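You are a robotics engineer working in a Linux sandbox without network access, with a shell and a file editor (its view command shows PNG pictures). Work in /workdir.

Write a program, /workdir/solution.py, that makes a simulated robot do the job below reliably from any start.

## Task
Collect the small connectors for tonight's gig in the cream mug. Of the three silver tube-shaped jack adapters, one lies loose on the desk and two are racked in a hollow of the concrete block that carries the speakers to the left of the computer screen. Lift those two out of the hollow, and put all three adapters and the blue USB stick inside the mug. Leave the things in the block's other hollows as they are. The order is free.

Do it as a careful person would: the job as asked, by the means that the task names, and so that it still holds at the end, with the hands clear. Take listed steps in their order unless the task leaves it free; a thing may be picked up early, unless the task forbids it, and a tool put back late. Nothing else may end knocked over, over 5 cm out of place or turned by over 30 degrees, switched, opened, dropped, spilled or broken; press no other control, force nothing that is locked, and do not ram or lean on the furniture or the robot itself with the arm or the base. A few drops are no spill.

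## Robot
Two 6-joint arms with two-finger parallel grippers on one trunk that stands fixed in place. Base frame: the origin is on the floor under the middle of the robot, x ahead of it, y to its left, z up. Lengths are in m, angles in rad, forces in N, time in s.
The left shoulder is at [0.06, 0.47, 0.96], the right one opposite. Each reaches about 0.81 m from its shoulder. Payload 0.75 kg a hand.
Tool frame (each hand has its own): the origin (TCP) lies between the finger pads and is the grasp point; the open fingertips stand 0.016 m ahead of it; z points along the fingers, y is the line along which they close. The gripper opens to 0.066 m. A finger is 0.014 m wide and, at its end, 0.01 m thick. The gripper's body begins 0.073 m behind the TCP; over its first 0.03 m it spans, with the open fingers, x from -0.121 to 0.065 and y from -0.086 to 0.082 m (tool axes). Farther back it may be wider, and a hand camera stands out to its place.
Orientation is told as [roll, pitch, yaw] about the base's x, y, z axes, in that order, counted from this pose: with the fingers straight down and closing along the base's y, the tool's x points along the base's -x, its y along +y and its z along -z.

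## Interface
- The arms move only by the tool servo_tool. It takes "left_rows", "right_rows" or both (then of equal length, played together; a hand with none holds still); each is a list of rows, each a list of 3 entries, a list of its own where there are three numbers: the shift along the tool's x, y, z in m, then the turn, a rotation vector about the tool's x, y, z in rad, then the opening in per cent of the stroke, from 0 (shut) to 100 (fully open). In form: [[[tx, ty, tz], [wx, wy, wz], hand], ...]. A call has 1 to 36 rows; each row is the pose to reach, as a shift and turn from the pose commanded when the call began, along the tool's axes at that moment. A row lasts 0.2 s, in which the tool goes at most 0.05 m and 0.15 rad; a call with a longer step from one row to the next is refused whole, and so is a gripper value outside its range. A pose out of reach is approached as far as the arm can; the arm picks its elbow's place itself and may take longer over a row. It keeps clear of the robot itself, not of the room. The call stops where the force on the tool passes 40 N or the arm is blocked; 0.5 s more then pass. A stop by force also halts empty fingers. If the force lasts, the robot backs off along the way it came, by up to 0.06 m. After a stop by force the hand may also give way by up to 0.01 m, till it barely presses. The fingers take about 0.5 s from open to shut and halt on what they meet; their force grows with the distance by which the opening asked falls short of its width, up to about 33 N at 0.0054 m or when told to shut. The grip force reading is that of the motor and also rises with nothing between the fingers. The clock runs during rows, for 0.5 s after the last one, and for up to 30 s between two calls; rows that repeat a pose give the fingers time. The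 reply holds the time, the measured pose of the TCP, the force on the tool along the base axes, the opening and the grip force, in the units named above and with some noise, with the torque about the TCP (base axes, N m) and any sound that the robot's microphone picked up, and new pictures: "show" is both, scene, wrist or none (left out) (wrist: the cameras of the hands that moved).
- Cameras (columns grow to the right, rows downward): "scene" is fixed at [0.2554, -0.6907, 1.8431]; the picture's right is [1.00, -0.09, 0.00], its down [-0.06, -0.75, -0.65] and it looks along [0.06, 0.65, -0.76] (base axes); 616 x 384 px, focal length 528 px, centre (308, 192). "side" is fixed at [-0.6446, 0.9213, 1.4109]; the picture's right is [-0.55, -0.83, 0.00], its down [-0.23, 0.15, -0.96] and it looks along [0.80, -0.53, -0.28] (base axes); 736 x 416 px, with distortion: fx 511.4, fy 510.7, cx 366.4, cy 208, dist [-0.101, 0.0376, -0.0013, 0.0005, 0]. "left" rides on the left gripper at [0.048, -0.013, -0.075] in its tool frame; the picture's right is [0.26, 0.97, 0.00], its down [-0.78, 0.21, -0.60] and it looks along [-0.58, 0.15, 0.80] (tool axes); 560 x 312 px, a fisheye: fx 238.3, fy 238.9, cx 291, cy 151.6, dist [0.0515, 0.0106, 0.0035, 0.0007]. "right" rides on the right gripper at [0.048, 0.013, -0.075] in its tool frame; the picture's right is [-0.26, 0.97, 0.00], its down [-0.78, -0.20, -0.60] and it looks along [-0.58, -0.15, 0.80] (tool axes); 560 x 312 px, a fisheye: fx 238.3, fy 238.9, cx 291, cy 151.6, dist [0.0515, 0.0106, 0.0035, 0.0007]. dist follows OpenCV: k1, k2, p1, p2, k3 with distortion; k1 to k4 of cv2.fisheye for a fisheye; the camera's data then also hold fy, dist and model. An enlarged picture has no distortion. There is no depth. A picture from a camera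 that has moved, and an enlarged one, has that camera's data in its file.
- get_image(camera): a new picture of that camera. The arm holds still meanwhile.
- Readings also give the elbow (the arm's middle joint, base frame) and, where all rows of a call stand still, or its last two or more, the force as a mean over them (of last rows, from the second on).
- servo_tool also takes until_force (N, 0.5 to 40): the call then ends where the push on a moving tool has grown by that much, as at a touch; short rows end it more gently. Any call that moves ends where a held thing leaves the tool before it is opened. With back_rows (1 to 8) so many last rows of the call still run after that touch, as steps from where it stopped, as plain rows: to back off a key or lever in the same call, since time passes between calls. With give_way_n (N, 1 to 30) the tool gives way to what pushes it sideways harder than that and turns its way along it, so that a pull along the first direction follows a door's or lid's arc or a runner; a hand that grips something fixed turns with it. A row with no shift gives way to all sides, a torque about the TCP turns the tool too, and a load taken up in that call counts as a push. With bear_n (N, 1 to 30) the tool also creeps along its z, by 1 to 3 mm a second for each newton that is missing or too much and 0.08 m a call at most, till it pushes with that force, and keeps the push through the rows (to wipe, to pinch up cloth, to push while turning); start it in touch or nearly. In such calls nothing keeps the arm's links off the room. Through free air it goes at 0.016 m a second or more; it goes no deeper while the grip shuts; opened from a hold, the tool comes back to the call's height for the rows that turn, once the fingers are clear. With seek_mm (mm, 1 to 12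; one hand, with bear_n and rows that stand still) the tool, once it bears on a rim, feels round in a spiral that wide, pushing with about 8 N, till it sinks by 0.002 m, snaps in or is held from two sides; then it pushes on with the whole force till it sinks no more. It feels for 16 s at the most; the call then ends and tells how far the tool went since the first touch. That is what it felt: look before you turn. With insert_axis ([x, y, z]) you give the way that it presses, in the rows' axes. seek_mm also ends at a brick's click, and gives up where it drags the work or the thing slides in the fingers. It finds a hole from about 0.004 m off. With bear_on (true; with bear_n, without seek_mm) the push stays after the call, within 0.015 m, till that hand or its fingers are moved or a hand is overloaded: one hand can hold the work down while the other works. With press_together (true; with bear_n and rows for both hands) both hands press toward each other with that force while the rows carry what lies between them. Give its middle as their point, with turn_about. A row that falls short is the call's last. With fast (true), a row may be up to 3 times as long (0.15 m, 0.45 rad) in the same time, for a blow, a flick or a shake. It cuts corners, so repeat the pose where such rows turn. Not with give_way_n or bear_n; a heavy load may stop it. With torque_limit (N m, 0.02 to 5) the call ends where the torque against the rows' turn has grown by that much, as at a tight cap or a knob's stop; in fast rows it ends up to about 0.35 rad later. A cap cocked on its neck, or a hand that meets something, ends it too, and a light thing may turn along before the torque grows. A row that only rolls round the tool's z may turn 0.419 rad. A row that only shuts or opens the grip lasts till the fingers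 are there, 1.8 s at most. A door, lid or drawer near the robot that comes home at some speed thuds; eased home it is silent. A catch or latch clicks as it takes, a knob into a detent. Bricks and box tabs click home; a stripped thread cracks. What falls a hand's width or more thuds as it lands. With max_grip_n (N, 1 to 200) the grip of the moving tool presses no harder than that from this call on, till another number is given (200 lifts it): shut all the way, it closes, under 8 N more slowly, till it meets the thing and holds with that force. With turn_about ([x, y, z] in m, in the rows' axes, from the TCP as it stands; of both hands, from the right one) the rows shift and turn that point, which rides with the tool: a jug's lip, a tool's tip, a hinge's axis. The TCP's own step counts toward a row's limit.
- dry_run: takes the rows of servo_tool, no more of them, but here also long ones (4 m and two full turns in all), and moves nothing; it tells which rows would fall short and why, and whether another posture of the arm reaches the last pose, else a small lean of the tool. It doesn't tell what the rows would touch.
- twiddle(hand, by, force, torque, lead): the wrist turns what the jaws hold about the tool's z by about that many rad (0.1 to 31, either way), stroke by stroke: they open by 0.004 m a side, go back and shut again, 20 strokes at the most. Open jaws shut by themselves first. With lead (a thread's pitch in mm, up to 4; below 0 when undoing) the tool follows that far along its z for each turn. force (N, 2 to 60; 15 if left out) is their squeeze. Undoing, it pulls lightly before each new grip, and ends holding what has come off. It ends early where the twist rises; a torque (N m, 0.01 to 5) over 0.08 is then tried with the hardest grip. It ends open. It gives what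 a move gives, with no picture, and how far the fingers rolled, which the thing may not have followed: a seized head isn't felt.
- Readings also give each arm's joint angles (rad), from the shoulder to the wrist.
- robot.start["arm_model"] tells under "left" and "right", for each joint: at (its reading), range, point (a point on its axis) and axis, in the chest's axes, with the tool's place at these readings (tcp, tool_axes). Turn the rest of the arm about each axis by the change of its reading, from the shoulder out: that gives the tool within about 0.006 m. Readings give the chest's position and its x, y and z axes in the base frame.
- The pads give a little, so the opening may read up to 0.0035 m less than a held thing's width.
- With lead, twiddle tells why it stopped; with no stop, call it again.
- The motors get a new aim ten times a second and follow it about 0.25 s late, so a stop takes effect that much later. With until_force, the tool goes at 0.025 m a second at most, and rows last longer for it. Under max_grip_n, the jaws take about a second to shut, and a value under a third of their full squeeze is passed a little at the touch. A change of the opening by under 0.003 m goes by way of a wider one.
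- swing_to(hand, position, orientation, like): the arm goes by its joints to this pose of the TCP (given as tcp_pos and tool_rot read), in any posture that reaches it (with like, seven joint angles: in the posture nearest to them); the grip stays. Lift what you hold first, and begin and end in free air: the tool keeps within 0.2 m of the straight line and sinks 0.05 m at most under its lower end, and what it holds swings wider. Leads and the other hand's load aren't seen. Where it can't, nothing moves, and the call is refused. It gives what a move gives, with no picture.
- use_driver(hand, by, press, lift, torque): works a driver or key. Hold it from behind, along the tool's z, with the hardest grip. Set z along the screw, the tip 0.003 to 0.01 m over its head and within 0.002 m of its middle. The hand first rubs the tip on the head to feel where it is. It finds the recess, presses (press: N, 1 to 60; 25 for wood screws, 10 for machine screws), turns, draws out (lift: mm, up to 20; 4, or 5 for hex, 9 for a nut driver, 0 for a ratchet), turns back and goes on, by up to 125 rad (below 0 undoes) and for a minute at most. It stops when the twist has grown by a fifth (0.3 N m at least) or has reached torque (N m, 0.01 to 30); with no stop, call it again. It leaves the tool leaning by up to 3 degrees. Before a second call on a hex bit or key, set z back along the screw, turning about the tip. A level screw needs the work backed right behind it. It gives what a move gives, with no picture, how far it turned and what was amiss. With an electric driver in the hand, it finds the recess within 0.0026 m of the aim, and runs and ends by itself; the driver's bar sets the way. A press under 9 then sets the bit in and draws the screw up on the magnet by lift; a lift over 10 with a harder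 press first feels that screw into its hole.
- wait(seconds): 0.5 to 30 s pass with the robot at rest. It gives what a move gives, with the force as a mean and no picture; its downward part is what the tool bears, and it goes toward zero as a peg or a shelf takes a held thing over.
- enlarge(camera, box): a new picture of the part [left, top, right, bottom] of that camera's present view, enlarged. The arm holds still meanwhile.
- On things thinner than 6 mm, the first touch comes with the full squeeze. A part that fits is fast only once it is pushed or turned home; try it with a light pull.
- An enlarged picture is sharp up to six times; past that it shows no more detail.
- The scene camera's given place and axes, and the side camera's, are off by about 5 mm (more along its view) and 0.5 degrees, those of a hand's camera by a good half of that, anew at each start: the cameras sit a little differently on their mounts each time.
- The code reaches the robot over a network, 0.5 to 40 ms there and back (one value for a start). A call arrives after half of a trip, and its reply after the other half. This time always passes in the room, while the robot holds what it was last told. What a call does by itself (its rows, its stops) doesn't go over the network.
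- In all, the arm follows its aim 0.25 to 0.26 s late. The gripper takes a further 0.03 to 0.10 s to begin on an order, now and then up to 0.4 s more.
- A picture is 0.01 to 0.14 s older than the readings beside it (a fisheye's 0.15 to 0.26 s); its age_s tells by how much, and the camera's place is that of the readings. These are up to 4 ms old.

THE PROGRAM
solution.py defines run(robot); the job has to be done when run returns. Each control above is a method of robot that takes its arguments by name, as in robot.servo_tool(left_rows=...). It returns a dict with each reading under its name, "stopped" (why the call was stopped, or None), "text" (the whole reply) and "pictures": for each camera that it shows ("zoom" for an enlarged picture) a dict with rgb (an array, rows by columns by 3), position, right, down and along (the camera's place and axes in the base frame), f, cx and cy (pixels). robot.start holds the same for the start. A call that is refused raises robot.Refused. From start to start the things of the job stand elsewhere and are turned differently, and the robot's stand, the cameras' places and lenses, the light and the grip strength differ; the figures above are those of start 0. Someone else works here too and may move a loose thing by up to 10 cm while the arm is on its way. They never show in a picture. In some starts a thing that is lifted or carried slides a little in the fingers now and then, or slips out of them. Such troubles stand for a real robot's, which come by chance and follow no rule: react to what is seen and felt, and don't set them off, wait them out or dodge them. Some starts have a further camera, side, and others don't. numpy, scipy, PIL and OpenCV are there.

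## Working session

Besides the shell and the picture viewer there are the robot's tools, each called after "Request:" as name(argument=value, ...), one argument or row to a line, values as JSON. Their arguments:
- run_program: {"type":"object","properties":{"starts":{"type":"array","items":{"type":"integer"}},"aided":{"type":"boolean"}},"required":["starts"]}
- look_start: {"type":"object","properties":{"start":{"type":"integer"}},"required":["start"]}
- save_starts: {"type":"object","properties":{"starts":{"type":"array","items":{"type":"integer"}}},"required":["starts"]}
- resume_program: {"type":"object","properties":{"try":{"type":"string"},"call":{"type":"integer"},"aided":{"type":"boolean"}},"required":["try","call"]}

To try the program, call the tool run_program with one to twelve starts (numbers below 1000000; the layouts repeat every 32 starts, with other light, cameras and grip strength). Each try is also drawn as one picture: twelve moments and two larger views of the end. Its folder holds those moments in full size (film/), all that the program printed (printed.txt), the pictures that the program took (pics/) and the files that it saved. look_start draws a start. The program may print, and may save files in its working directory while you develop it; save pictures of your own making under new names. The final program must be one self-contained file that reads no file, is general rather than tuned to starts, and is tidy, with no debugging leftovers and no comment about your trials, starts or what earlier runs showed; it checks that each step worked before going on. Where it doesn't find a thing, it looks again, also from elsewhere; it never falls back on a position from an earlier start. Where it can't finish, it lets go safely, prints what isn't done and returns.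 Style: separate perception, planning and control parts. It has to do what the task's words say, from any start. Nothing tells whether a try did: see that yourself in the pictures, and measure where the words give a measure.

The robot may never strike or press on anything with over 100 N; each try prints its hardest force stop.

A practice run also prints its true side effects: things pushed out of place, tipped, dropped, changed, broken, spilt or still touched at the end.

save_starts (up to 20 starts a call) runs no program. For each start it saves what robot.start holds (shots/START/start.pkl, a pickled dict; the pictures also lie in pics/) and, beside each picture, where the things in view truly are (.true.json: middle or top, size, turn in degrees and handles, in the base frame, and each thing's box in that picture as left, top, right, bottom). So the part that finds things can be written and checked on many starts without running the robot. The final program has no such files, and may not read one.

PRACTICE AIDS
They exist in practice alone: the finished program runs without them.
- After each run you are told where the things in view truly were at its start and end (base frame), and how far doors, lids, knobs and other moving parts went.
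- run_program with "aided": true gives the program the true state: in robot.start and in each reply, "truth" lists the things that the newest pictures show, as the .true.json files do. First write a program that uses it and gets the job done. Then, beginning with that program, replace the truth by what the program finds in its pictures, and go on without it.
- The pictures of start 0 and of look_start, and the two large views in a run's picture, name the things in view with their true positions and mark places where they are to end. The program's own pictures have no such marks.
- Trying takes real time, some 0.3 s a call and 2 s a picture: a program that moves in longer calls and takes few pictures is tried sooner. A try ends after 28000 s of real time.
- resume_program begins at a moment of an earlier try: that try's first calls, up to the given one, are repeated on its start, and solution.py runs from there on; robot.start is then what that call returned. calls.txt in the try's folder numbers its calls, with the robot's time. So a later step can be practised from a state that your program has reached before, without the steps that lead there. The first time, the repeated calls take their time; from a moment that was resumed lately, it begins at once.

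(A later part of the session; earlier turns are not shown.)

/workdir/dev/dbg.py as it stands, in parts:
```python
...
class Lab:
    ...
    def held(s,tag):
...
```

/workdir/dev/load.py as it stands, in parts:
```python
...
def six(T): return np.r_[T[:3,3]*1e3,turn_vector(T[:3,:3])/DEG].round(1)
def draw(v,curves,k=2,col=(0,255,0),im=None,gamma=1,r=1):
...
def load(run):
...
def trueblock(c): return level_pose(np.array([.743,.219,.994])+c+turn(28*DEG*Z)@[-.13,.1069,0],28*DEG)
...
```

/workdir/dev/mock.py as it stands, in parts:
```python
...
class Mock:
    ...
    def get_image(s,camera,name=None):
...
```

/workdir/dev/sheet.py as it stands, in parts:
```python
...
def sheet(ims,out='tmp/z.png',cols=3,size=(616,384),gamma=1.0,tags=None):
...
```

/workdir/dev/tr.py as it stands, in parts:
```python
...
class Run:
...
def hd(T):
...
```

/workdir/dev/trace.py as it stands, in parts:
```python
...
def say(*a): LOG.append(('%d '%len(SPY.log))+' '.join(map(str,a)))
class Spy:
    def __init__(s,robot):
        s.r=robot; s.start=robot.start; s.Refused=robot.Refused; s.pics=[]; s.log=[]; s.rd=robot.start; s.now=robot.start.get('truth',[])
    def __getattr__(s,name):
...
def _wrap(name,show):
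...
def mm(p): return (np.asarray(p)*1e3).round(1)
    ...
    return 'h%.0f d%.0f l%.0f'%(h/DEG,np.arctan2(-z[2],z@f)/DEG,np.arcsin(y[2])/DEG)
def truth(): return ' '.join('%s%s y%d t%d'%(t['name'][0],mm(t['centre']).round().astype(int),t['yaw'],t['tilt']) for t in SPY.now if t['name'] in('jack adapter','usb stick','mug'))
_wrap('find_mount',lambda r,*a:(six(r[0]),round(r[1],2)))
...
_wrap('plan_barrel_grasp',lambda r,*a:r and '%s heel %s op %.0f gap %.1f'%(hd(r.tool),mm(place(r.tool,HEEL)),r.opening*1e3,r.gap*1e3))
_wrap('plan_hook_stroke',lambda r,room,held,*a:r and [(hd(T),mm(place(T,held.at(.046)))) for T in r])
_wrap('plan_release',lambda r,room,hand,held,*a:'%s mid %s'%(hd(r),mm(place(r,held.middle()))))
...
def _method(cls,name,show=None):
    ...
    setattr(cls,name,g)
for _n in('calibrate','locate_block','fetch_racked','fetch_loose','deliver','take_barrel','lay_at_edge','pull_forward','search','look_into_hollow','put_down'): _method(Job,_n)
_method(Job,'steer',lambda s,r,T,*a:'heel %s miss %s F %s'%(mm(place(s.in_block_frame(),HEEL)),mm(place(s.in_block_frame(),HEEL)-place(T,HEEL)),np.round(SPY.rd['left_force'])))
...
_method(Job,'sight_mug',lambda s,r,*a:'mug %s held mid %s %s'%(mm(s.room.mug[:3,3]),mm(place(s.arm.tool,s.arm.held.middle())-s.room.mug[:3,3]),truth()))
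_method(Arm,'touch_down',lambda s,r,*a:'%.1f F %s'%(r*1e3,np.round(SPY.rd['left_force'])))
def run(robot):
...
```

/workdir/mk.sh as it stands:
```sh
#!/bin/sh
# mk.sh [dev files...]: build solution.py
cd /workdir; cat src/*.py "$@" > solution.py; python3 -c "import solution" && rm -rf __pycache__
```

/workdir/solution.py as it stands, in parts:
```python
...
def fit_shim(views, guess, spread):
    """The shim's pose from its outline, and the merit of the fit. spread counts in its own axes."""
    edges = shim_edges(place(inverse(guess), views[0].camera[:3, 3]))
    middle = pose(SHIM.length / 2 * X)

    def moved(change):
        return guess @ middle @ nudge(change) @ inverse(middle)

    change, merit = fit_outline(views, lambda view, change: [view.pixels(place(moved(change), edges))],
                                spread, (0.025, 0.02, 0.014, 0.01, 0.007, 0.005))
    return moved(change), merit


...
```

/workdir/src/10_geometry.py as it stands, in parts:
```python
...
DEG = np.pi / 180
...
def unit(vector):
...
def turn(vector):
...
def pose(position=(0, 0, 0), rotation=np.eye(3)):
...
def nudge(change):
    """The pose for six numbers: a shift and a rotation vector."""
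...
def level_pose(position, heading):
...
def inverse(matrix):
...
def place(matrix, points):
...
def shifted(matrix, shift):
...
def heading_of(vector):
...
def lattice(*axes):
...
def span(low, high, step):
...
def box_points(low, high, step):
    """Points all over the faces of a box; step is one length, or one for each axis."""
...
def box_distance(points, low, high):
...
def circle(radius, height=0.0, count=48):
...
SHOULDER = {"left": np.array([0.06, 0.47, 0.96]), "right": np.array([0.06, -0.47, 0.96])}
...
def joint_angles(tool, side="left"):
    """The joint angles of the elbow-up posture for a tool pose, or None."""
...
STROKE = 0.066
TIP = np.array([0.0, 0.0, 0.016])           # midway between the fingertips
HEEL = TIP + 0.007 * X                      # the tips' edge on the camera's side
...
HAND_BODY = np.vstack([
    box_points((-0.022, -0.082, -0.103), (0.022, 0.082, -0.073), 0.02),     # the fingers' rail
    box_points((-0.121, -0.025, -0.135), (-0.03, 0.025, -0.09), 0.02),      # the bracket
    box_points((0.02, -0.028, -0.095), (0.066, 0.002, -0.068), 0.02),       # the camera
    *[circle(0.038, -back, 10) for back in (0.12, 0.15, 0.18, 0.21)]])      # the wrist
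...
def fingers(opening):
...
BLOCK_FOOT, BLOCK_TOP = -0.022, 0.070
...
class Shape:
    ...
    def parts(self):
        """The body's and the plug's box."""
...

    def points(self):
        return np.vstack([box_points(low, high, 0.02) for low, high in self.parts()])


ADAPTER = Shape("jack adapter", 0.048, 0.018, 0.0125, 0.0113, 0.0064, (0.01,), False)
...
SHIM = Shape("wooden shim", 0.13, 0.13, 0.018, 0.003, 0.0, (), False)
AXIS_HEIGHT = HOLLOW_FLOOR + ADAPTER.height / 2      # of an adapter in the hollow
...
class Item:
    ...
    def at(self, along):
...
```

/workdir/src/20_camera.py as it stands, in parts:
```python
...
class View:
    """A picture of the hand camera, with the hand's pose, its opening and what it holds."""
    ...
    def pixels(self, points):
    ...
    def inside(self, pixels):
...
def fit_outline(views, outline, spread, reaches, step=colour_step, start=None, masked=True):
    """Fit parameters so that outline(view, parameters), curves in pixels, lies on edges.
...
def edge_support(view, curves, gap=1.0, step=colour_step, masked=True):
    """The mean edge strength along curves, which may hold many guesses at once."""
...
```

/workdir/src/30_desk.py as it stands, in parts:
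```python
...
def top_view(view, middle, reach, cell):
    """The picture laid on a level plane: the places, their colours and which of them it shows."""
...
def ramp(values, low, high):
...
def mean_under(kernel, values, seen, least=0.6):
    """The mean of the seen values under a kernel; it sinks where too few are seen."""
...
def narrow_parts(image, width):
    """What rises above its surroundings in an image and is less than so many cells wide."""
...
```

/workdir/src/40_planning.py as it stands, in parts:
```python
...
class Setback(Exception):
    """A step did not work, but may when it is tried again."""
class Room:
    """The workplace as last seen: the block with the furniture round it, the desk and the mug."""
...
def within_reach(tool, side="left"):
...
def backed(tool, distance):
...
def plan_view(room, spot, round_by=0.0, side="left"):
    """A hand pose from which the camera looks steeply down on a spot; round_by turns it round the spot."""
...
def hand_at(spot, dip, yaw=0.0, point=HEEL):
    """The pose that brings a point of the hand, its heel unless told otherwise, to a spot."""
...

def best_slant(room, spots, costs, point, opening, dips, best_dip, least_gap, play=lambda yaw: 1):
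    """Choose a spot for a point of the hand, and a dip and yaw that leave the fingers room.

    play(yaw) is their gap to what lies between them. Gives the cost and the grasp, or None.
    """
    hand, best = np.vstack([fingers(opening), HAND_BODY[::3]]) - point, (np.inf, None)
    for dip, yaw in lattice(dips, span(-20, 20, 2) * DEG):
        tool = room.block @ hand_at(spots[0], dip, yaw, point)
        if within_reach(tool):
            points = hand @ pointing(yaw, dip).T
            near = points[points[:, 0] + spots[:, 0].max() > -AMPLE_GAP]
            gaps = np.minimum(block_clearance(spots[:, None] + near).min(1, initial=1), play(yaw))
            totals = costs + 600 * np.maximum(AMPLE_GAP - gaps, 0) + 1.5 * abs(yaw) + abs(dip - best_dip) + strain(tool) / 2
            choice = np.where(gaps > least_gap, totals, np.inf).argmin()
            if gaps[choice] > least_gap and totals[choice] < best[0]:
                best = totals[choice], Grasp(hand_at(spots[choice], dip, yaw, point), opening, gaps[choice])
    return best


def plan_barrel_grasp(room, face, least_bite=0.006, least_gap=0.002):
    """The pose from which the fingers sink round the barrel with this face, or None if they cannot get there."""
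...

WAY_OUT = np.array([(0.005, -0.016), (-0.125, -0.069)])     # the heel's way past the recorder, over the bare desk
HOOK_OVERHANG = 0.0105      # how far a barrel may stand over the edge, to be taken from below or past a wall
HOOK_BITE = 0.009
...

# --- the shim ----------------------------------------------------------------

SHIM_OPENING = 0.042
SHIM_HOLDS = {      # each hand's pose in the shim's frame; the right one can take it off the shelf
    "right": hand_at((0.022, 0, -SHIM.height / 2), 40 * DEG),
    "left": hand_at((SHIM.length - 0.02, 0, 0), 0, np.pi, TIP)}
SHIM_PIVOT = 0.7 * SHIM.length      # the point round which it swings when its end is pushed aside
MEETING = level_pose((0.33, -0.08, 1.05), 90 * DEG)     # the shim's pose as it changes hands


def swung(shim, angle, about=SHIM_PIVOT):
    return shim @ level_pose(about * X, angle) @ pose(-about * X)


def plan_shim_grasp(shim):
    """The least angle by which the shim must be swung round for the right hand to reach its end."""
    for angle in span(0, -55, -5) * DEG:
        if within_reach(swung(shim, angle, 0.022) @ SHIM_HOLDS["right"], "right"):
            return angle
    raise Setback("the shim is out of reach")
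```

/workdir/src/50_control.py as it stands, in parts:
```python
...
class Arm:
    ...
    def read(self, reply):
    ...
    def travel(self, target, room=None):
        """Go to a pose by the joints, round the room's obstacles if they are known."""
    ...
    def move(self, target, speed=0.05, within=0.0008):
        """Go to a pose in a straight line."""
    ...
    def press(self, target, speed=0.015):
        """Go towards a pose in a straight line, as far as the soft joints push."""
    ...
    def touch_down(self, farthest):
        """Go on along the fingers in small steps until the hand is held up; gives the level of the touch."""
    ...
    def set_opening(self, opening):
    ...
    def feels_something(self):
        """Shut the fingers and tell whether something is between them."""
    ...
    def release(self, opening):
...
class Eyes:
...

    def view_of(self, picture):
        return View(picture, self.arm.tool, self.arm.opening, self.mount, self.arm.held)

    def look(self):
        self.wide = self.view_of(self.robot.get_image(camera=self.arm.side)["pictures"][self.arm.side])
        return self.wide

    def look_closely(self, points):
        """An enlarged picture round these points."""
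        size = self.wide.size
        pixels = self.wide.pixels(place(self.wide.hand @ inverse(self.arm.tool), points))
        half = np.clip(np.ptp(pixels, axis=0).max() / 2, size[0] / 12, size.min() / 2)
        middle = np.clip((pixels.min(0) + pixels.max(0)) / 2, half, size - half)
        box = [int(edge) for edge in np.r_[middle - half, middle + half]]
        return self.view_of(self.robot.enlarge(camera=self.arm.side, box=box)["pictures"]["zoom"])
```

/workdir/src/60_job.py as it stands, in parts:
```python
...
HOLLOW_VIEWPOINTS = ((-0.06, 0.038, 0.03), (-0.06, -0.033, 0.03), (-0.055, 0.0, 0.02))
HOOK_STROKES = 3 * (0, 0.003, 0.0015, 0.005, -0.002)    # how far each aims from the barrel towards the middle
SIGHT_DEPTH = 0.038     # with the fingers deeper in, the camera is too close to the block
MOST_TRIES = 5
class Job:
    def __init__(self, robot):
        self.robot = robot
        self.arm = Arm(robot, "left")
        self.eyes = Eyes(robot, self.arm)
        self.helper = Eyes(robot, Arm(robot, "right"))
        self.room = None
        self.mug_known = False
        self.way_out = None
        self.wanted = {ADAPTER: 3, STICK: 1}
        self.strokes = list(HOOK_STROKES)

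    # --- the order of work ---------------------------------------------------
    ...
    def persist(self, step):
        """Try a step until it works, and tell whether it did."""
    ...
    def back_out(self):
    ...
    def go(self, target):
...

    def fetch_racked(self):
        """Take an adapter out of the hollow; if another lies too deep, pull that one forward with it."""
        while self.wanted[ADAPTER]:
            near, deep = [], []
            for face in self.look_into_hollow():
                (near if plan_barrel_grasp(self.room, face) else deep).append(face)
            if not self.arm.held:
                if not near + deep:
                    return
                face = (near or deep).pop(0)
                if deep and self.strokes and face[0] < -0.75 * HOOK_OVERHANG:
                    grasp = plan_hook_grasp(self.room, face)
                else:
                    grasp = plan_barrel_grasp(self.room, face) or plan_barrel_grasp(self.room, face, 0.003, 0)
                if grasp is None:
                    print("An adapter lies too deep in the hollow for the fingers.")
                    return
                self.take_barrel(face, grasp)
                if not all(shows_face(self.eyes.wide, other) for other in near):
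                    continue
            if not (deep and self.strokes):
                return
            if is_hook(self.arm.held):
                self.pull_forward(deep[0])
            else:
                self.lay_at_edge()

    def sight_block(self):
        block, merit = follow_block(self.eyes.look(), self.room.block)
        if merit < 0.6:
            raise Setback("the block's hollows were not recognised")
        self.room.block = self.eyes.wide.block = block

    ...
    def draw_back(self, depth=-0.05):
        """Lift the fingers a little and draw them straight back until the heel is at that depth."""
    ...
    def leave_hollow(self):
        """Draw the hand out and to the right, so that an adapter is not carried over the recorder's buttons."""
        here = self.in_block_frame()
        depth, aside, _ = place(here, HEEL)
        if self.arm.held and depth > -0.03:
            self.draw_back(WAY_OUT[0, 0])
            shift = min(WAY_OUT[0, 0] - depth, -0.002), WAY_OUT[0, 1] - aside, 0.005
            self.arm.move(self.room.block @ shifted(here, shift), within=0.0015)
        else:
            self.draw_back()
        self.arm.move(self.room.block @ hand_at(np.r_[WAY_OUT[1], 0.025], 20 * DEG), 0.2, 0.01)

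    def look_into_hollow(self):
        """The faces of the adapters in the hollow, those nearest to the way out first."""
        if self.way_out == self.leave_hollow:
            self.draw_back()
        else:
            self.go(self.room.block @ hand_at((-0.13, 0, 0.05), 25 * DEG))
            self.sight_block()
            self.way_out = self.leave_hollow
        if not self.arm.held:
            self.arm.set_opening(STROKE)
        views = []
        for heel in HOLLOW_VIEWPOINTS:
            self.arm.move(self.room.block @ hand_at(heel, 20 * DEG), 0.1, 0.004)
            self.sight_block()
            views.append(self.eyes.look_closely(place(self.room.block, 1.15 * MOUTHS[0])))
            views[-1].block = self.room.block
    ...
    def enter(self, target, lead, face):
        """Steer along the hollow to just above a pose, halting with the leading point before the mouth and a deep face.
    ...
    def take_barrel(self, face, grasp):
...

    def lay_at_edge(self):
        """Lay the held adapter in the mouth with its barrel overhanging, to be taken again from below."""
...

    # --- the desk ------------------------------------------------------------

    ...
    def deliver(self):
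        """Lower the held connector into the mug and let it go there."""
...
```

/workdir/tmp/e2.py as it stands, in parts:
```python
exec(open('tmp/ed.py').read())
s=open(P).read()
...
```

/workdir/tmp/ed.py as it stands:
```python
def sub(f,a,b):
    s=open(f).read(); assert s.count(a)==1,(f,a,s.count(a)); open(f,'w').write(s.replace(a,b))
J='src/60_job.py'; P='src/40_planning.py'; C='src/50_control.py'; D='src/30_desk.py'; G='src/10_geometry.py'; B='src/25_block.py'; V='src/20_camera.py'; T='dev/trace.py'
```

View /workdir/tmp/z.png

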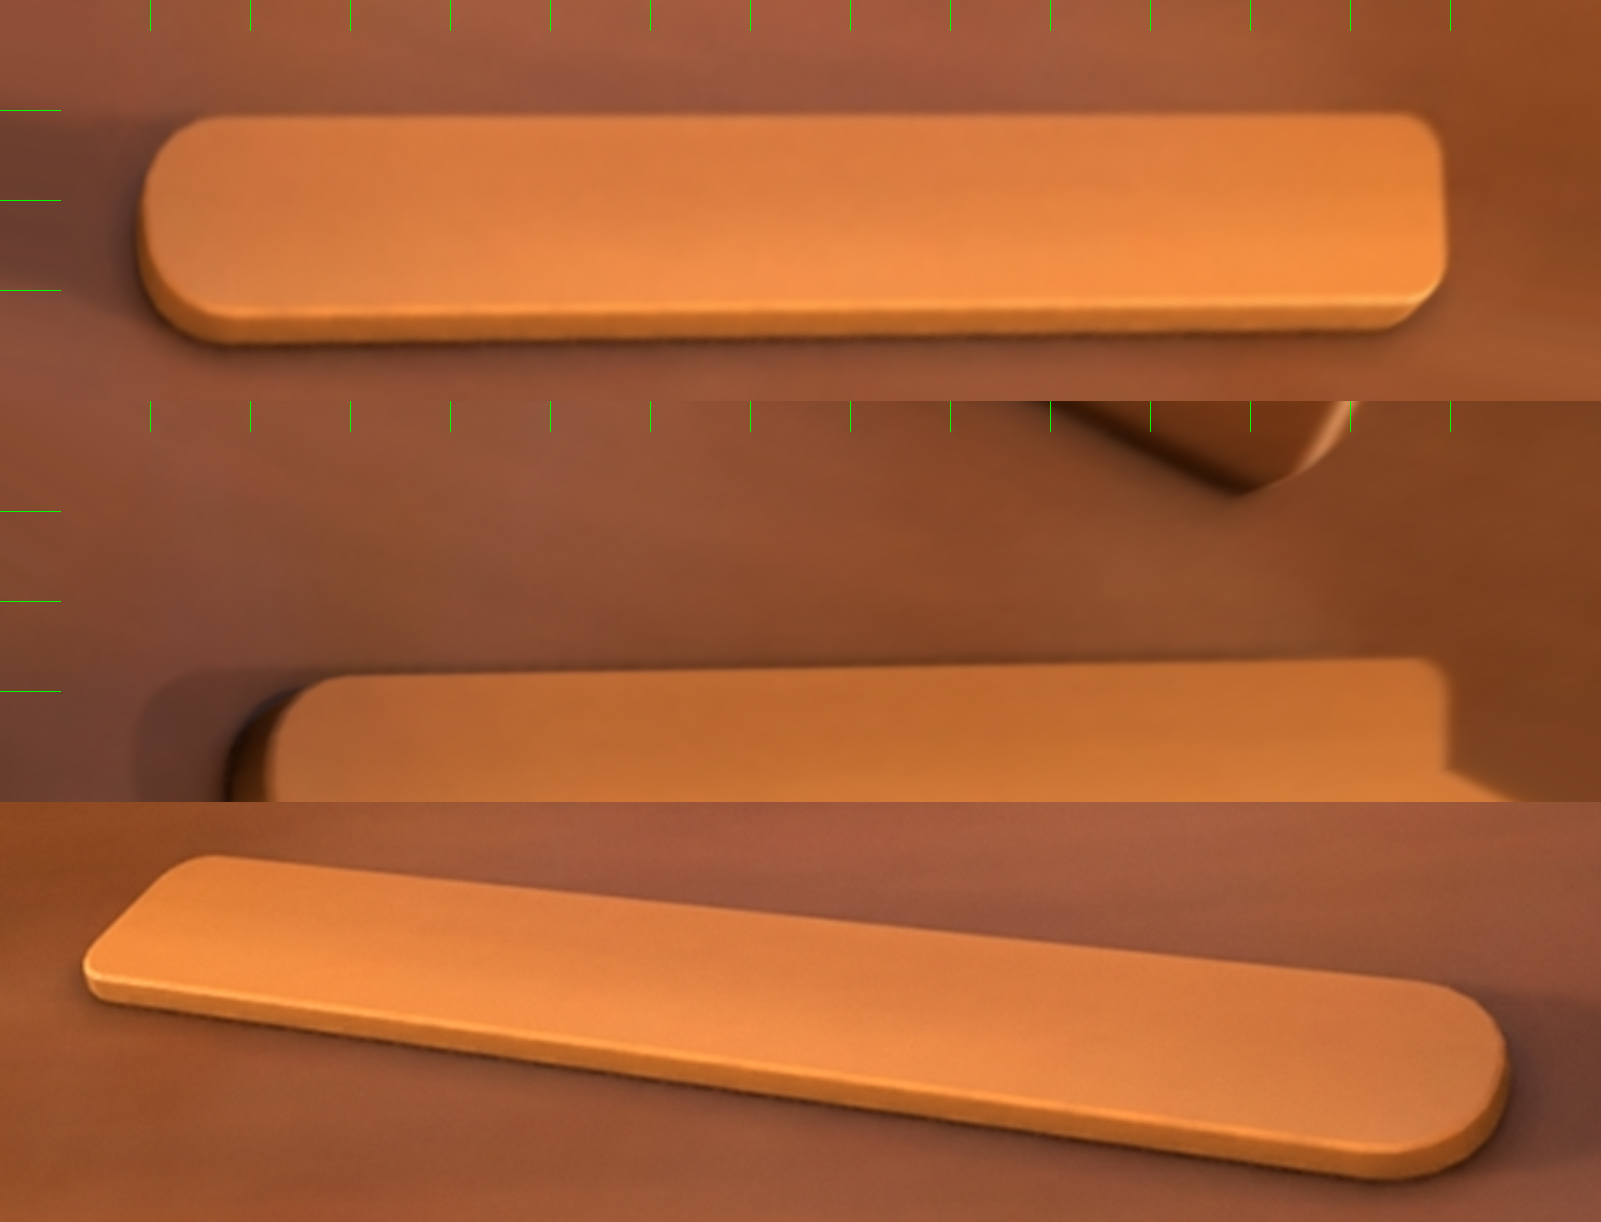

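```bash
cd /workdir; cat > src/35_shim.py <<'E'


# --- the wooden shim (frame: x from its round end to its square one, z up) ----

def shim_edges(camera):
    """The silhouette of the shim for a camera in its frame; the curve's normals point outwards."""
    corners, normals = [], []
    for quarter, radius in enumerate((0.0035, 0.0075, 0.0075, 0.0035)):
        outward = circle(1, count=16)[np.arange(4 * quarter, 4 * quarter + 5) % 16]
        centre = SHIM.length / 2 * X + np.sign(outward[2]) * (np.array([SHIM.length, SHIM.width, 0]) / 2 - radius)
        corners.append(centre + radius * outward)
        normals.append(outward)
    loop, outward = (np.vstack(part + part[:1])[:21] for part in (corners, normals))
    run = np.r_[0, np.cumsum(np.linalg.norm(np.diff(loop, axis=0) * [1, 2, 0], axis=1))]
    points, outward = (np.column_stack([np.interp(np.arange(0, run[-1], 0.004), run, column) for column in values.T])
                       for values in (loop, outward))
    facing = np.tanh(20 * (unit(camera - points) * outward).sum(1))
    points[:, 2] = -facing * np.sign(camera[2]) * SHIM.height / 2
    return points[::1 if camera[2] < 0 else -1]


def orange_step(inside, outside):
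    """The strength of an edge from a stronger to a weaker orange, from 0 to 1."""
    change = np.maximum((inside - outside) @ [1, 0, -1], 0)
    return change / (change + 8 + 0.1 * inside[..., 0])


def fit_shim(view, guess, spread):
    """The shim's pose from its outline, and the merit of the fit. spread counts in its own axes."""
    edges = shim_edges(place(inverse(guess), view.camera[:3, 3]))
    middle = pose(SHIM.length / 2 * X)

    def moved(change):
        return guess @ middle @ nudge(change) @ inverse(middle)

    change, merit = fit_outline([view], lambda view, change: [view.pixels(place(moved(change), edges))],
                                spread, (0.03, 0.02, 0.014, 0.01, 0.007, 0.005), orange_step)
    return moved(change), merit


def follow_shim(view, guess, leeway=0.03):
    """The shim's pose near a guess, and the merit of the fit."""
    camera, middle = view.camera[:3, 3], place(guess, SHIM.length / 2 * X)
    edges, sight = shim_edges(place(inverse(guess), camera))[::2], unit(middle - camera)
    across = unit(np.cross(sight, guess[:3, 0]))
    shifts = lattice(span(-leeway, leeway, 0.002), span(-leeway, leeway, 0.002)) @ [across, np.cross(sight, across)]
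    gap, trials = 0.0015 * view.focal[0] / np.linalg.norm(middle - camera), []
    for nearer, yaw, pitch in lattice((-leeway / 2, 0, leeway / 2), span(-8, 8, 4) * DEG, span(-6, 6, 6) * DEG):
        trial = pose(middle - nearer * sight, guess[:3, :3] @ turn((0, pitch, yaw))) @ pose(-SHIM.length / 2 * X)
        support = edge_support(view, [view.pixels(place(trial, edges) + shifts[:, None])], gap, orange_step)
        trials.append((support.max(), shifted(trial, shifts[support.argmax()])))
    trials.sort(key=lambda pair: -pair[0])
    return max((fit_shim(view, trial, [0.01] * 3 + [0.04, 0.07, 0.07]) for _, trial in trials[:3]), key=lambda fit: fit[1])


def find_shim(view, around, reach):
    """The shim, lying within reach of a point of the shelf with its round end to the right; and the merit."""
    cell, margin = 0.002, 0.076
    places, colours, seen = top_view(view, around, reach + margin, cell)
    orange = ramp(narrow_parts(colours[..., 0] - colours[..., 2], 0.03 / cell), 10, 50)
    steps, headings, merits = span(-margin, margin, cell), span(0, 176, 4) * DEG, []
    for heading in headings:
        local = lattice(steps, steps, [0]).reshape(len(steps), -1, 3) @ turn(heading * Z)
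        outside = box_distance(local + SHIM.length / 2 * X, *SHIM.parts()[0])
        merits.append(mean_under(outside < 0, orange, seen, 0.8) - mean_under(abs(outside - 0.007) < 0.004, orange, seen))
    which, *best = np.unravel_index(np.argmax(merits), np.shape(merits))
    return follow_shim(view, level_pose(places[tuple(best)], headings[which]) @ pose(-SHIM.length / 2 * X), 0.02)
E
cat > tmp/sv.py <<'E'
def shimpic(v,S,size=(600,300)):
    u=v.pixels(place(S,shim_edges(place(inverse(S),v.camera[:3,3])))); k=min(size[0]/(np.ptp(u[:,0])+30),size[1]/(np.ptp(u[:,1])+20),6)
    im=draw(v,[u],k); c=((u.max(0)+u.min(0))/2*k).astype(int); a=np.clip(c-np.array(size)//2,0,None)
    return im[a[1]:a[1]+size[1],a[0]:a[0]+size[0]][::-1,::-1].copy()
def hp(S): return '%s h%.1f p%.1f r%.1f'%((S[:3,3]*1e3).round(1),heading_of(S[:3,0])/DEG,np.arcsin(S[2,0])/DEG,np.arcsin(S[2,1])/DEG)
E
cat > tmp/s.py <<'E'
exec(open('/workdir/dev/tr.py').read()); exec(open('/workdir/tmp/sv.py').read())
R=Run('048'); ims=[]
for i in range(6):
    v=R[i]; t=time.time()
    S,m=find_shim(v,np.array([.7,-.17,.975]),.12) if i==0 else follow_shim(v,S,.03 if i%2==0 else .006)
    print(hp(S),round(m,2),round(time.time()-t,1)); ims.append(shimpic(v,S))
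sheet(ims,size=(600,300))
E
python3 tmp/s.py
```

```text
[ 687.6 -230.   968.4] h78.6 p-3.1 r3.1 0.99 1.5
[ 684.3 -230.9  970.2] h78.1 p-3.2 r1.7 1.0 0.2
[ 681.9 -214.5  962. ] h79.2 p-2.7 r1.6 1.0 0.9
[ 678.5 -220.6  964.1] h79.0 p-2.5 r0.9 0.98 0.2
[ 692.9 -201.3  958.7] h78.8 p-3.0 r2.3 0.93 0.9
[ 690.6 -207.   959.5] h79.3 p-2.4 r1.3 0.8 0.2
```

View /workdir/tmp/z.png

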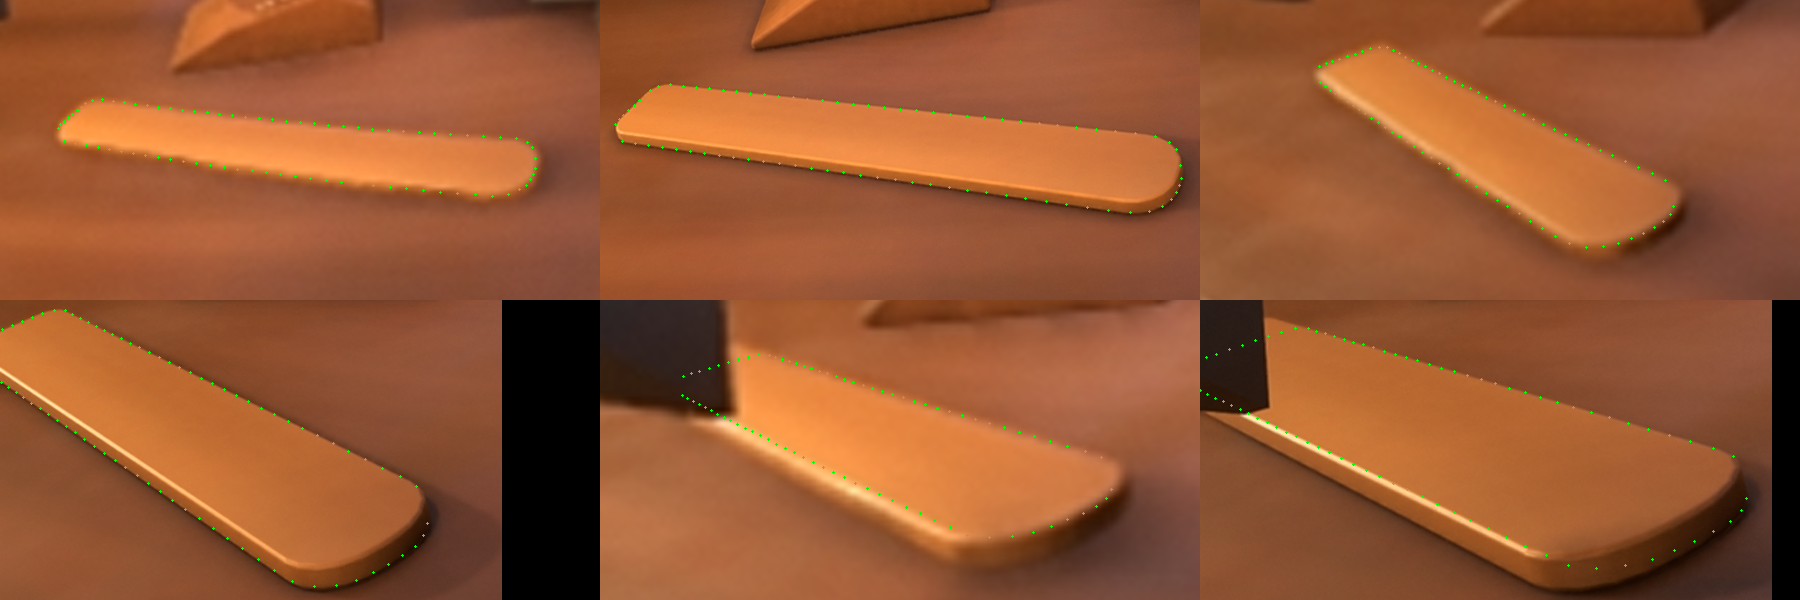

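```bash
cd /workdir; cat > tmp/s.py <<'E'
exec(open('/workdir/dev/tr.py').read()); exec(open('/workdir/tmp/sv.py').read())
R=Run('048'); ims=[]
S,m=find_shim(R[0],np.array([.7,-.17,.975]),.12); S,m=follow_shim(R[2],S); S,m=follow_shim(R[3],S,.006); print(hp(S),hd(R[3].hand))
def both(camera):
    e=shim_edges(camera); k=np.flatnonzero(e[:,2]*np.sign(camera[2])<-.001); runs=np.split(k,np.flatnonzero(np.diff(k)>1)+1)
    return [e]+[e[r]*[1,1,-1] for r in runs if len(r)>2]
def fit2(view,guess,spread):
    edges=both(place(inverse(guess),view.camera[:3,3])); middle=pose(SHIM.length/2*X)
    moved=lambda c:guess@middle@nudge(c)@inverse(middle)
    c,m=fit_outline([view],lambda v,c:[v.pixels(place(moved(c),e)) for e in edges],spread,(.02,.014,.01,.007,.005,.003))
    return moved(c),m
for i in (4,5):
    v=R[i]
    for ang in (.01,.003):
        best=[]
        for sh in lattice(span(-.008,.008,.004),span(-.008,.008,.004),[0]):
            best.append(fit_shim(v,S@pose(sh),[.004]*3+[ang]*3))
        S2,m=max(best,key=lambda f:f[1]); print(i,ang,hp(S2),round(m,2)); ims.append(shimpic(v,S2))
    S3,m=fit2(v,S2,[.01]*3+[.04,.07,.07]); print('  both',hp(S3),round(m,2)); ims.append(shimpic(v,S3))
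S3,m=fit2(R[3],S,[.01]*3+[.04,.07,.07]); print('  both',hp(S3),round(m,2))
sheet(ims,size=(600,300))
E
python3 tmp/s.py
```

```text
[ 675.8 -221.4  967.2] h78.2 p-3.6 r3.2 h53 d40 l1
4 0.01 [ 680.  -215.2  966.6] h78.2 p-3.5 r3.3 0.91
4 0.003 [ 680.2 -215.2  966.5] h78.2 p-3.5 r3.2 0.91
  both [ 680.6 -214.6  966.2] h78.7 p-3.0 r3.4 0.78
5 0.01 [ 676.9 -218.5  968.3] h78.1 p-3.3 r3.0 0.93
5 0.003 [ 676.4 -219.4  968.7] h78.1 p-3.5 r3.2 0.95
  both [ 678.  -217.3  967.6] h78.8 p-2.9 r1.9 0.72
  both [ 678.1 -218.6  965. ] h78.5 p-3.2 r1.2 0.87
```

View /workdir/tmp/z.png

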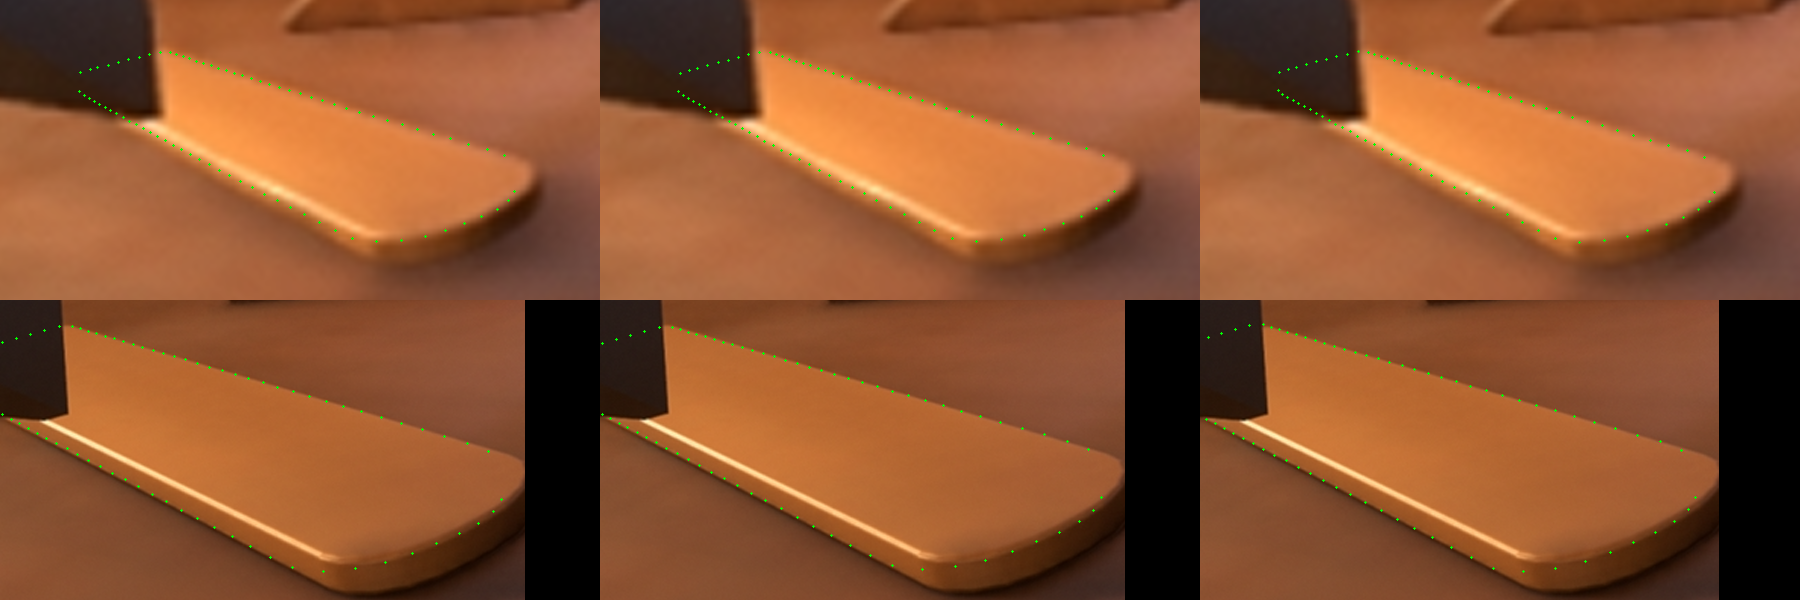

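```bash
cd /workdir; cat > tmp/e3.py <<'E'
exec(open('tmp/ed.py').read())
S='src/35_shim.py'
sub(S,'(0.03, 0.02, 0.014, 0.01, 0.007, 0.005), orange_step)','(0.045, 0.03, 0.02, 0.014, 0.01, 0.007, 0.005), orange_step)')
s=open(P).read()
a=s.index('HOOK_OVERHANG = 0.0105')
s=s[:a]+'''

# --- the shim ----------------------------------------------------------------

SHIM_OPENING = 0.042
SHIM_HOLDS = {      # each hand's pose in the shim's frame; the right one's slant lets it take the shim off the shelf
    "right": hand_at((0.027, 0, -0.006), 40 * DEG),
    "left": hand_at((SHIM.length - 0.02, 0, -0.001), 0, np.pi, TIP)}
SHIM_GRIP = 0.022
SHIM_PIVOT = 0.7 * SHIM.length      # the point round which it swings when its end is pushed aside
MEETING = level_pose((0.33, -0.08, 1.05), 90 * DEG)     # the shim's pose as it changes hands
OVERHANG = 0.0105       # how far a barrel may stand over the hollow's edge
PIN_TOP = AXIS_HEIGHT + ADAPTER.plug_width / 2


def swung(shim, angle, about):
    return shim @ level_pose(about * X, angle) @ pose(-about * X)


def plan_shim_skew(shim):
    """The least angle to the shim at which the right hand reaches its end."""
    for skew in span(0, -55, -5) * DEG:
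        if within_reach(swung(shim, skew, SHIM_GRIP) @ SHIM_HOLDS["right"], "right"):
            return skew
    raise Setback("the shim is out of reach")


def plan_shim_return(home):
    """The pose within reach for laying the shim back that differs least from the one it had."""
    nearer = unit((SHOULDER["right"] - home[:3, 3]) * [1, 1, 0])
    options = sorted(lattice(span(0, -50, -2) * DEG, span(0, 0.03, 0.003)), key=lambda o: np.hypot(o[0], 12 * o[1]))
    for angle, shift in options:
        shim = shifted(swung(home, angle, SHIM_PIVOT), shift * nearer)
        if within_reach(shim @ SHIM_HOLDS["right"], "right"):
            return shim
    raise Setback("the shim's place is out of reach")


def plan_stroke(room, held, opening, face):
    """The hand's poses with the shim over an adapter, slanting down on its barrel's far edge, and drawn to the front.

    An adapter too close to a wall for the fingers is drawn over the edge of the hollow.
    """
    tip, beyond = place(held.pose, -SHIM.height / 2 * Z), span(0.014, 0.005, -0.001)
    spots = [face[0] + ADAPTER.body_length, np.clip(face[1], -0.029, 0.029), PIN_TOP] + np.outer(beyond, X)
    costs, pitch = 3 * ((beyond[0] - beyond) / 0.008) ** 2, np.arcsin(-held.pose[0, 0])
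    (_, over), (_, down) = (best_slant(room, spots + height * Z, costs, tip, opening, span(0, 26, 1) * DEG,
                                       20 * DEG - pitch, 0.001, held=held) for height in (0.007, 0))
    if over is None or down is None:
        raise Setback("the shim does not reach the adapter")
    goal = 0.006 if plan_barrel_grasp(room, np.r_[0.01, face[1:]]) or face[0] > 0.03 else -OVERHANG
    return over.tool, shifted(down.tool, -0.003 * Z), shifted(down.tool, (goal - face[0], 0, -0.005))
'''
open(P,'w').write(s)
sub(P,'least_gap, play=lambda yaw: 1):','least_gap, play=lambda yaw: 1, held=None):')
sub(P,'''    hand, best = np.vstack([fingers(opening), HAND_BODY[::3]]) - point, (np.inf, None)
''','''    hand = np.vstack([fingers(opening), HAND_BODY[::3]] + ([held.points(0.005)] if held else [])) - point
    best = np.inf, None
''')
sub(G,'''    def points(self):
        return np.vstack([box_points(low, high, 0.02) for low, high in self.parts()])
''','''    def points(self, step=0.02):
        return np.vstack([box_points(low, high, (step, 0.02, 0.02)) for low, high in self.parts()])
''')
sub(G,'''    def points(self):
        return place(self.pose, self.shape.points())
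''','''    def points(self, step=0.02):
        return place(self.pose, self.shape.points(step))
''')
s=open(J).read()
a=s.index('    def fetch_racked(self):'); b=s.index('    def sight_block(self):')
s=s[:a]+'''    def fetch_racked(self):
        """Take an adapter out of the hollow; one that the fingers cannot get at is pulled forward first."""
        while self.wanted[ADAPTER] and not self.arm.held:
            faces = self.look_into_hollow()
            face, grasp = first_to_grasp(self.room, faces)
            if grasp:
                self.take_barrel(face, grasp)
            elif faces and self.strokes:
                self.use_shim()
            else:
                return

'''+s[b:]
a=s.index('    def lay_at_edge(self):'); b=s.index('    # --- the desk ---')
s=s[:a]+'''    # --- the shim ------------------------------------------------------------

    def use_shim(self):
        """Borrow the shim from the shelf, which only the right hand reaches, and put it back."""
        lend, give_back = (functools.partial(self.pass_shim, *pair) for pair in itertools.permutations((self.helper, self.eyes)))
        self.go(backed(MEETING @ SHIM_HOLDS["left"], 0.12))
        if not all(self.persist(step) for step in (self.take_shim, lend, self.pull_forward)):
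            self.strokes = 0
        if self.arm.held:
            self.persist(give_back)
        if self.helper.arm.held:
            self.persist(self.lay_shim_back)
        self.persist(self.park_other_arm)

    def sight_shim(self, eyes, guess, leeway):
        """The shim's pose near a guess, from a picture and an enlarged one."""
        shim, _ = follow_shim(eyes.look(past_load=True), guess, leeway)
        shim, merit = fit_shim(eyes.look_closely(place(shim, SHIM.points()) * 1.0), shim, SHIM_SPREAD)
        if merit < 0.5:
            raise Setback("the shim is not where it was")
        return shim

    def search_shim(self):
        eyes, arm = self.helper, self.helper.arm
        for ahead, left, round_by in SHELF_SPOTS:
            spot = place(self.room.frame, (ahead, left, BLOCK_FOOT))
            tool = plan_view(self.room, spot, round_by, arm.side)
            if tool is not None:
                arm.travel(tool, self.room)
                arm.set_opening(STROKE)
                shim, merit = find_shim(eyes.look(), spot, 0.12)
                if merit > 0.7:
                    return shim
        raise Setback("no shim was found on the shelf")

    def take_shim(self):
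        """Grip the shim's end by its edges. A skewed hand first sweeps that end round, so that the other stays put."""
        eyes, arm = self.helper, self.helper.arm
        shim = self.search_shim()
        skew = plan_shim_skew(shim)

        def before(distance):
            return backed(swung(shim, skew, SHIM_GRIP) @ SHIM_HOLDS[arm.side], distance)

        arm.travel(before(0.11), self.room)
        shim = self.sight_shim(eyes, shim, 0.03)
        if self.shim_home is None:
            self.shim_home = shim
        self.way_out = self.leave_shelf
        arm.move(before(0.06), within=0.002)
        shim, _ = fit_shim(eyes.look(), shim, [0.004] * 3 + [0.005] * 3)
        arm.set_opening(SHIM_OPENING)
        arm.move(before(0.025), within=0.0015)
        arm.touch_down(0.04)
        sweep = max(-skew * (SHIM_PIVOT - SHIM_GRIP) - (SHIM_OPENING - SHIM.width) / 2, 0)
        arm.press(shifted(arm.tool, sweep * swung(shim, skew / 2, 0)[:3, 1] - 0.002 * Z), 0.025)
        self.grip_shim(arm)
        self.back_out()

    def grip_shim(self, arm):
        if not arm.feels_something() or abs(arm.opening - SHIM.width) > 0.004:
            arm.set_opening(SHIM_OPENING)
            raise Setback("the fingers did not get the shim")
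        arm.held = Item(SHIM, inverse(SHIM_HOLDS[arm.side]))

    def leave_shelf(self):
        arm = self.helper.arm
        arm.move(shifted(arm.tool, 0.01 * Z), 0.025, 0.005)
        arm.move(shifted(backed(arm.tool, 0.04), 0.03 * Z), 0.1, 0.01)

    def pass_shim(self, giver, taker):
        """Hand the shim over in the air: the giver holds it out, and the taker steers round its free end."""
        if not giver.arm.held:
            raise Setback("the shim is lost")
        arm, hold, shim = taker.arm, SHIM_HOLDS[taker.arm.side], MEETING
        self.back_out()
        arm.travel(backed(shim @ hold, 0.12), self.room)
        arm.set_opening(STROKE)
        giver.arm.travel(shim @ inverse(giver.arm.held.pose), self.room)
        self.way_out = functools.partial(arm.move, arm.tool, 0.1, 0.01)
        for distance, leeway in ((0.07, 0.036), (0.035, 0.008), (0, 0.004)):
            arm.move(backed(shim @ hold, distance), within=0.0015)
            shim = self.sight_shim(taker, shim, leeway)
        arm.move(shim @ hold)
        self.grip_shim(arm)
        self.way_out = None
        giver.arm.release(SHIM_OPENING)
        giver.arm.move(backed(giver.arm.tool, 0.1), 0.1, 0.01)

    def pull_forward(self):
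        """Stroke the nearest adapter to the front with the shim, until the fingers can get at one."""
        while self.arm.held:
            faces = self.look_into_hollow()
            if not faces or first_to_grasp(self.room, faces)[1]:
                return
            if not self.strokes:
                raise Setback("the shim does not bring the adapter forward")
            self.strokes -= 1
            shim = self.sight_shim(self.eyes, self.arm.tool @ self.arm.held.pose, 0.008)
            self.arm.held = Item(SHIM, inverse(self.arm.tool) @ shim)
            over, down, drawn = plan_stroke(self.room, self.arm.held, self.arm.opening, faces[0])
            self.enter(over, self.arm.held.at(0), faces[0])
            self.arm.press(self.room.block @ down)
            self.arm.press(self.room.block @ drawn, 0.025)
            self.arm.move(self.room.block @ shifted(drawn, (0.002, 0, 0.013)), within=0.002)

    def lay_shim_back(self):
        arm = self.helper.arm
        tool = plan_shim_return(self.shim_home) @ SHIM_HOLDS[arm.side]
        arm.travel(shifted(backed(tool, 0.07), 0.02 * Z), self.room)
        self.way_out = self.leave_shelf
        arm.move(backed(tool, 0.03), within=0.002)
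        arm.touch_down(0.05)
        arm.release(0.03)
        self.back_out()

'''+s[b:]
open(J,'w').write(s)
sub(J,'''HOOK_STROKES = 3 * (0, 0.003, 0.0015, 0.005, -0.002)    # how far each aims from the barrel towards the middle
''','''SHELF_SPOTS = ((0.07, -0.47, 0), (0.07, -0.47, 0.6), (0.07, -0.33, 0), (0.07, -0.62, 0))
BEHIND_SHIM = np.array([-0.08, 0, 0.032])   # how a viewpoint shifts when the hand holds the shim
SHIM_SPREAD = [0.005] * 3 + [0.03] * 3
MOST_STROKES = 8
''')
sub(J,'''        self.strokes = list(HOOK_STROKES)
''','''        self.strokes = MOST_STROKES
        self.shim_home = None
''')
sub(J,'''        if self.way_out == self.leave_hollow:
            self.draw_back()
        else:
            self.go(self.room.block @ hand_at((-0.13, 0, 0.05), 25 * DEG))
''','''        aloof = BEHIND_SHIM if self.arm.held else np.zeros(3)
        if self.way_out == self.leave_hollow:
            self.draw_back(aloof[0] - 0.05)
        else:
            self.go(self.room.block @ hand_at(aloof + (-0.13, 0, 0.05), 25 * DEG))
''')
sub(J,'hand_at(heel, 20 * DEG), 0.1, 0.004)','hand_at(aloof + heel, 20 * DEG), 0.1, 0.004)')
sub(J,'''        depth, aside, _ = place(here, HEEL)
        if self.arm.held and depth > -0.03:
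''','''        depth, aside, _ = place(here, HEEL)
        if self.arm.held and self.arm.held.shape == SHIM:
            self.draw_back(BEHIND_SHIM[0] - 0.05)
            self.arm.move(self.room.block @ hand_at(BEHIND_SHIM + (-0.13, 0, 0.05), 25 * DEG), 0.2, 0.01)
            return
        if self.arm.held and depth > -0.03:
''')
sub(P,'''WAY_OUT = np''','''def first_to_grasp(room, faces):
    """The first of these barrel faces that the fingers can get at, with its grasp; or None, None."""
    for face in faces:
        grasp = plan_barrel_grasp(room, face)
        if grasp:
            return face, grasp
    return None, None


WAY_OUT = np''')
sub(C,'''    def view_of(self, picture):
        return View(picture, self.arm.tool, self.arm.opening, self.mount, self.arm.held)

    def look(self):
        self.wide = self.view_of(self.robot.get_image(camera=self.arm.side)["pictures"][self.arm.side])
''','''    def view_of(self, picture, load):
        return View(picture, self.arm.tool, self.arm.opening, self.mount, load)

    def look(self, past_load=False):
        """A new picture; what the hand holds is masked, unless that is what is looked at."""
        picture = self.robot.get_image(camera=self.arm.side)["pictures"][self.arm.side]
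        self.wide = self.view_of(picture, None if past_load else self.arm.held)
''')
sub(C,'box=box)["pictures"]["zoom"])','box=box)["pictures"]["zoom"], self.wide.held)')
s=open(T).read()
s=s.replace("""_wrap('plan_hook_stroke',lambda r,room,held,*a:r and [(hd(T),mm(place(T,held.at(.046)))) for T in r])""","""_wrap('plan_stroke',lambda r,room,held,*a:[(hd(T),mm(place(T,held.at(0))),'slope %.1f'%(np.arcsin((T@held.pose)[2,0])/DEG)) for T in r])
def hp(S): return '%s h%.1f p%.1f r%.1f'%(mm(S[:3,3]),heading_of(S[:3,0])/DEG,np.arcsin(S[2,0])/DEG,np.arcsin(S[2,1])/DEG)
_wrap('find_shim',lambda r,*a:'%s %.2f'%(hp(r[0]),r[1]))
_wrap('plan_shim_skew',lambda r,*a:round(r/DEG))
_wrap('plan_shim_return',lambda r,*a:hp(r))""")
s=s.replace("'take_barrel','lay_at_edge','pull_forward',","'take_barrel','take_shim','pass_shim','lay_shim_back','pull_forward',")
s=s.replace("""_method(Arm,'touch_down',lambda s,r,*a:'%.1f F %s'%(r*1e3,np.round(SPY.rd['left_force'])))""","""_method(Arm,'touch_down',lambda s,r,*a:'%.1f F %s'%(r*1e3,np.round(SPY.rd[s.side+'_force'])))
_method(Job,'sight_shim',lambda s,r,e,*a:'%s | in hand %s'%(hp(r),six(inverse(r)@e.arm.tool@inverse(SHIM_HOLDS[e.arm.side]))))
_method(Job,'grip_shim',lambda s,r,a:'op %.1f %s'%(a.opening*1e3,truth()))""")
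s=s.replace("""for t in SPY.now if t['name'] in('jack adapter','usb stick','mug'))""","""for t in SPY.now)""")
s=s.replace("s.now=robot.start.get('truth',[])","s.now=[t for t in robot.start.get('truth',[]) if t['name'] in('jack adapter','usb stick','mug')]")
open(T,'w').write(s)
E
python3 tmp/e3.py
cat > tmp/lab.py <<'E'
def lab(job):
    job.way_out=job.leave_hollow
    job.fetch_racked(); job.deliver(); job.look_into_hollow()
    say('MARK')
    job.go(backed(MEETING @ SHIM_HOLDS["left"], 0.12))
    job.take_shim()
    job.pass_shim(job.helper,job.eyes)
E
python3 dev/mklab.py 045_start226 21 tmp/lab.py; python3 - <<'E'
exec(open('/workdir/dev/load.py').read())
for s in 'left','right':
    for d in (0,.12): print(s,joint_angles(backed(MEETING@SHIM_HOLDS[s],d),s),within_reach(backed(MEETING@SHIM_HOLDS[s],d),s))
R=Room(trueblock(np.array([.05,.05,0]))); H=Item(SHIM,inverse(SHIM_HOLDS['left']))
for f in ((.082,-.002),(.09,.01),(.105,0),(.079,-.034),(.06,.035),(.02,.035),(.055,0)):
    t=time.time(); r=plan_stroke(R,H,.017,np.r_[f,.006]); print(f,[((place(T,H.at(0))*1e3).round(1).tolist(),round(np.arcsin((T@H.pose)[2,0])/DEG),round(heading_of(T[:3,2])/DEG)) for T in r],round(time.time()-t,1))
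E
```

```text
picture was call 60 /workdir/runs/045_start226
left [ 0.6932  0.2091  2.0566  2.0597  1.0578 -2.3964] True
left [ 0.3686  0.0457  2.2911  1.8324  1.3081 -2.3715] True
right [-0.7593  0.0681  1.7287 -0.8299  0.8526  1.2189] True
right [-0.5468 -0.1435  1.7153 -0.7946  1.1605  1.1986] True
(0.082, -0.002) [([114.3, -2.0, 18.1], 10, 0), ([114.3, -2.0, 8.1], 13, 0), ([38.3, -2.0, 6.1], 13, 0)] 1.1
(0.09, 0.01) [([122.2, 10.0, 18.1], 9, 0), ([122.3, 10.0, 8.1], 13, 0), ([38.3, 10.0, 6.1], 13, 0)] 1.1
(0.105, 0) [([137.2, 0.0, 18.1], 8, 0), ([137.3, 0.0, 8.1], 11, 0), ([38.3, 0.0, 6.1], 11, 0)] 1.1
(0.079, -0.034) [([111.3, -29.0, 18.1], 10, -6), ([111.3, -29.0, 8.1], 13, -6), ([38.3, -29.0, 6.1], 13, -6)] 1.0
(0.06, 0.035) [([92.4, 29.0, 18.1], 15, 0), ([92.5, 29.0, 8.1], 20, 0), ([38.5, 29.0, 6.1], 20, 0)] 1.1
(0.02, 0.035) [([52.5, 29.0, 18.1], 20, 0), ([52.5, 29.0, 8.1], 20, 0), ([22.0, 29.0, 6.1], 20, 0)] 1.0
(0.055, 0) [([87.4, 0.0, 18.1], 16, 0), ([87.5, 0.0, 8.1], 20, 0), ([38.5, 0.0, 6.1], 20, 0)] 1.0
```

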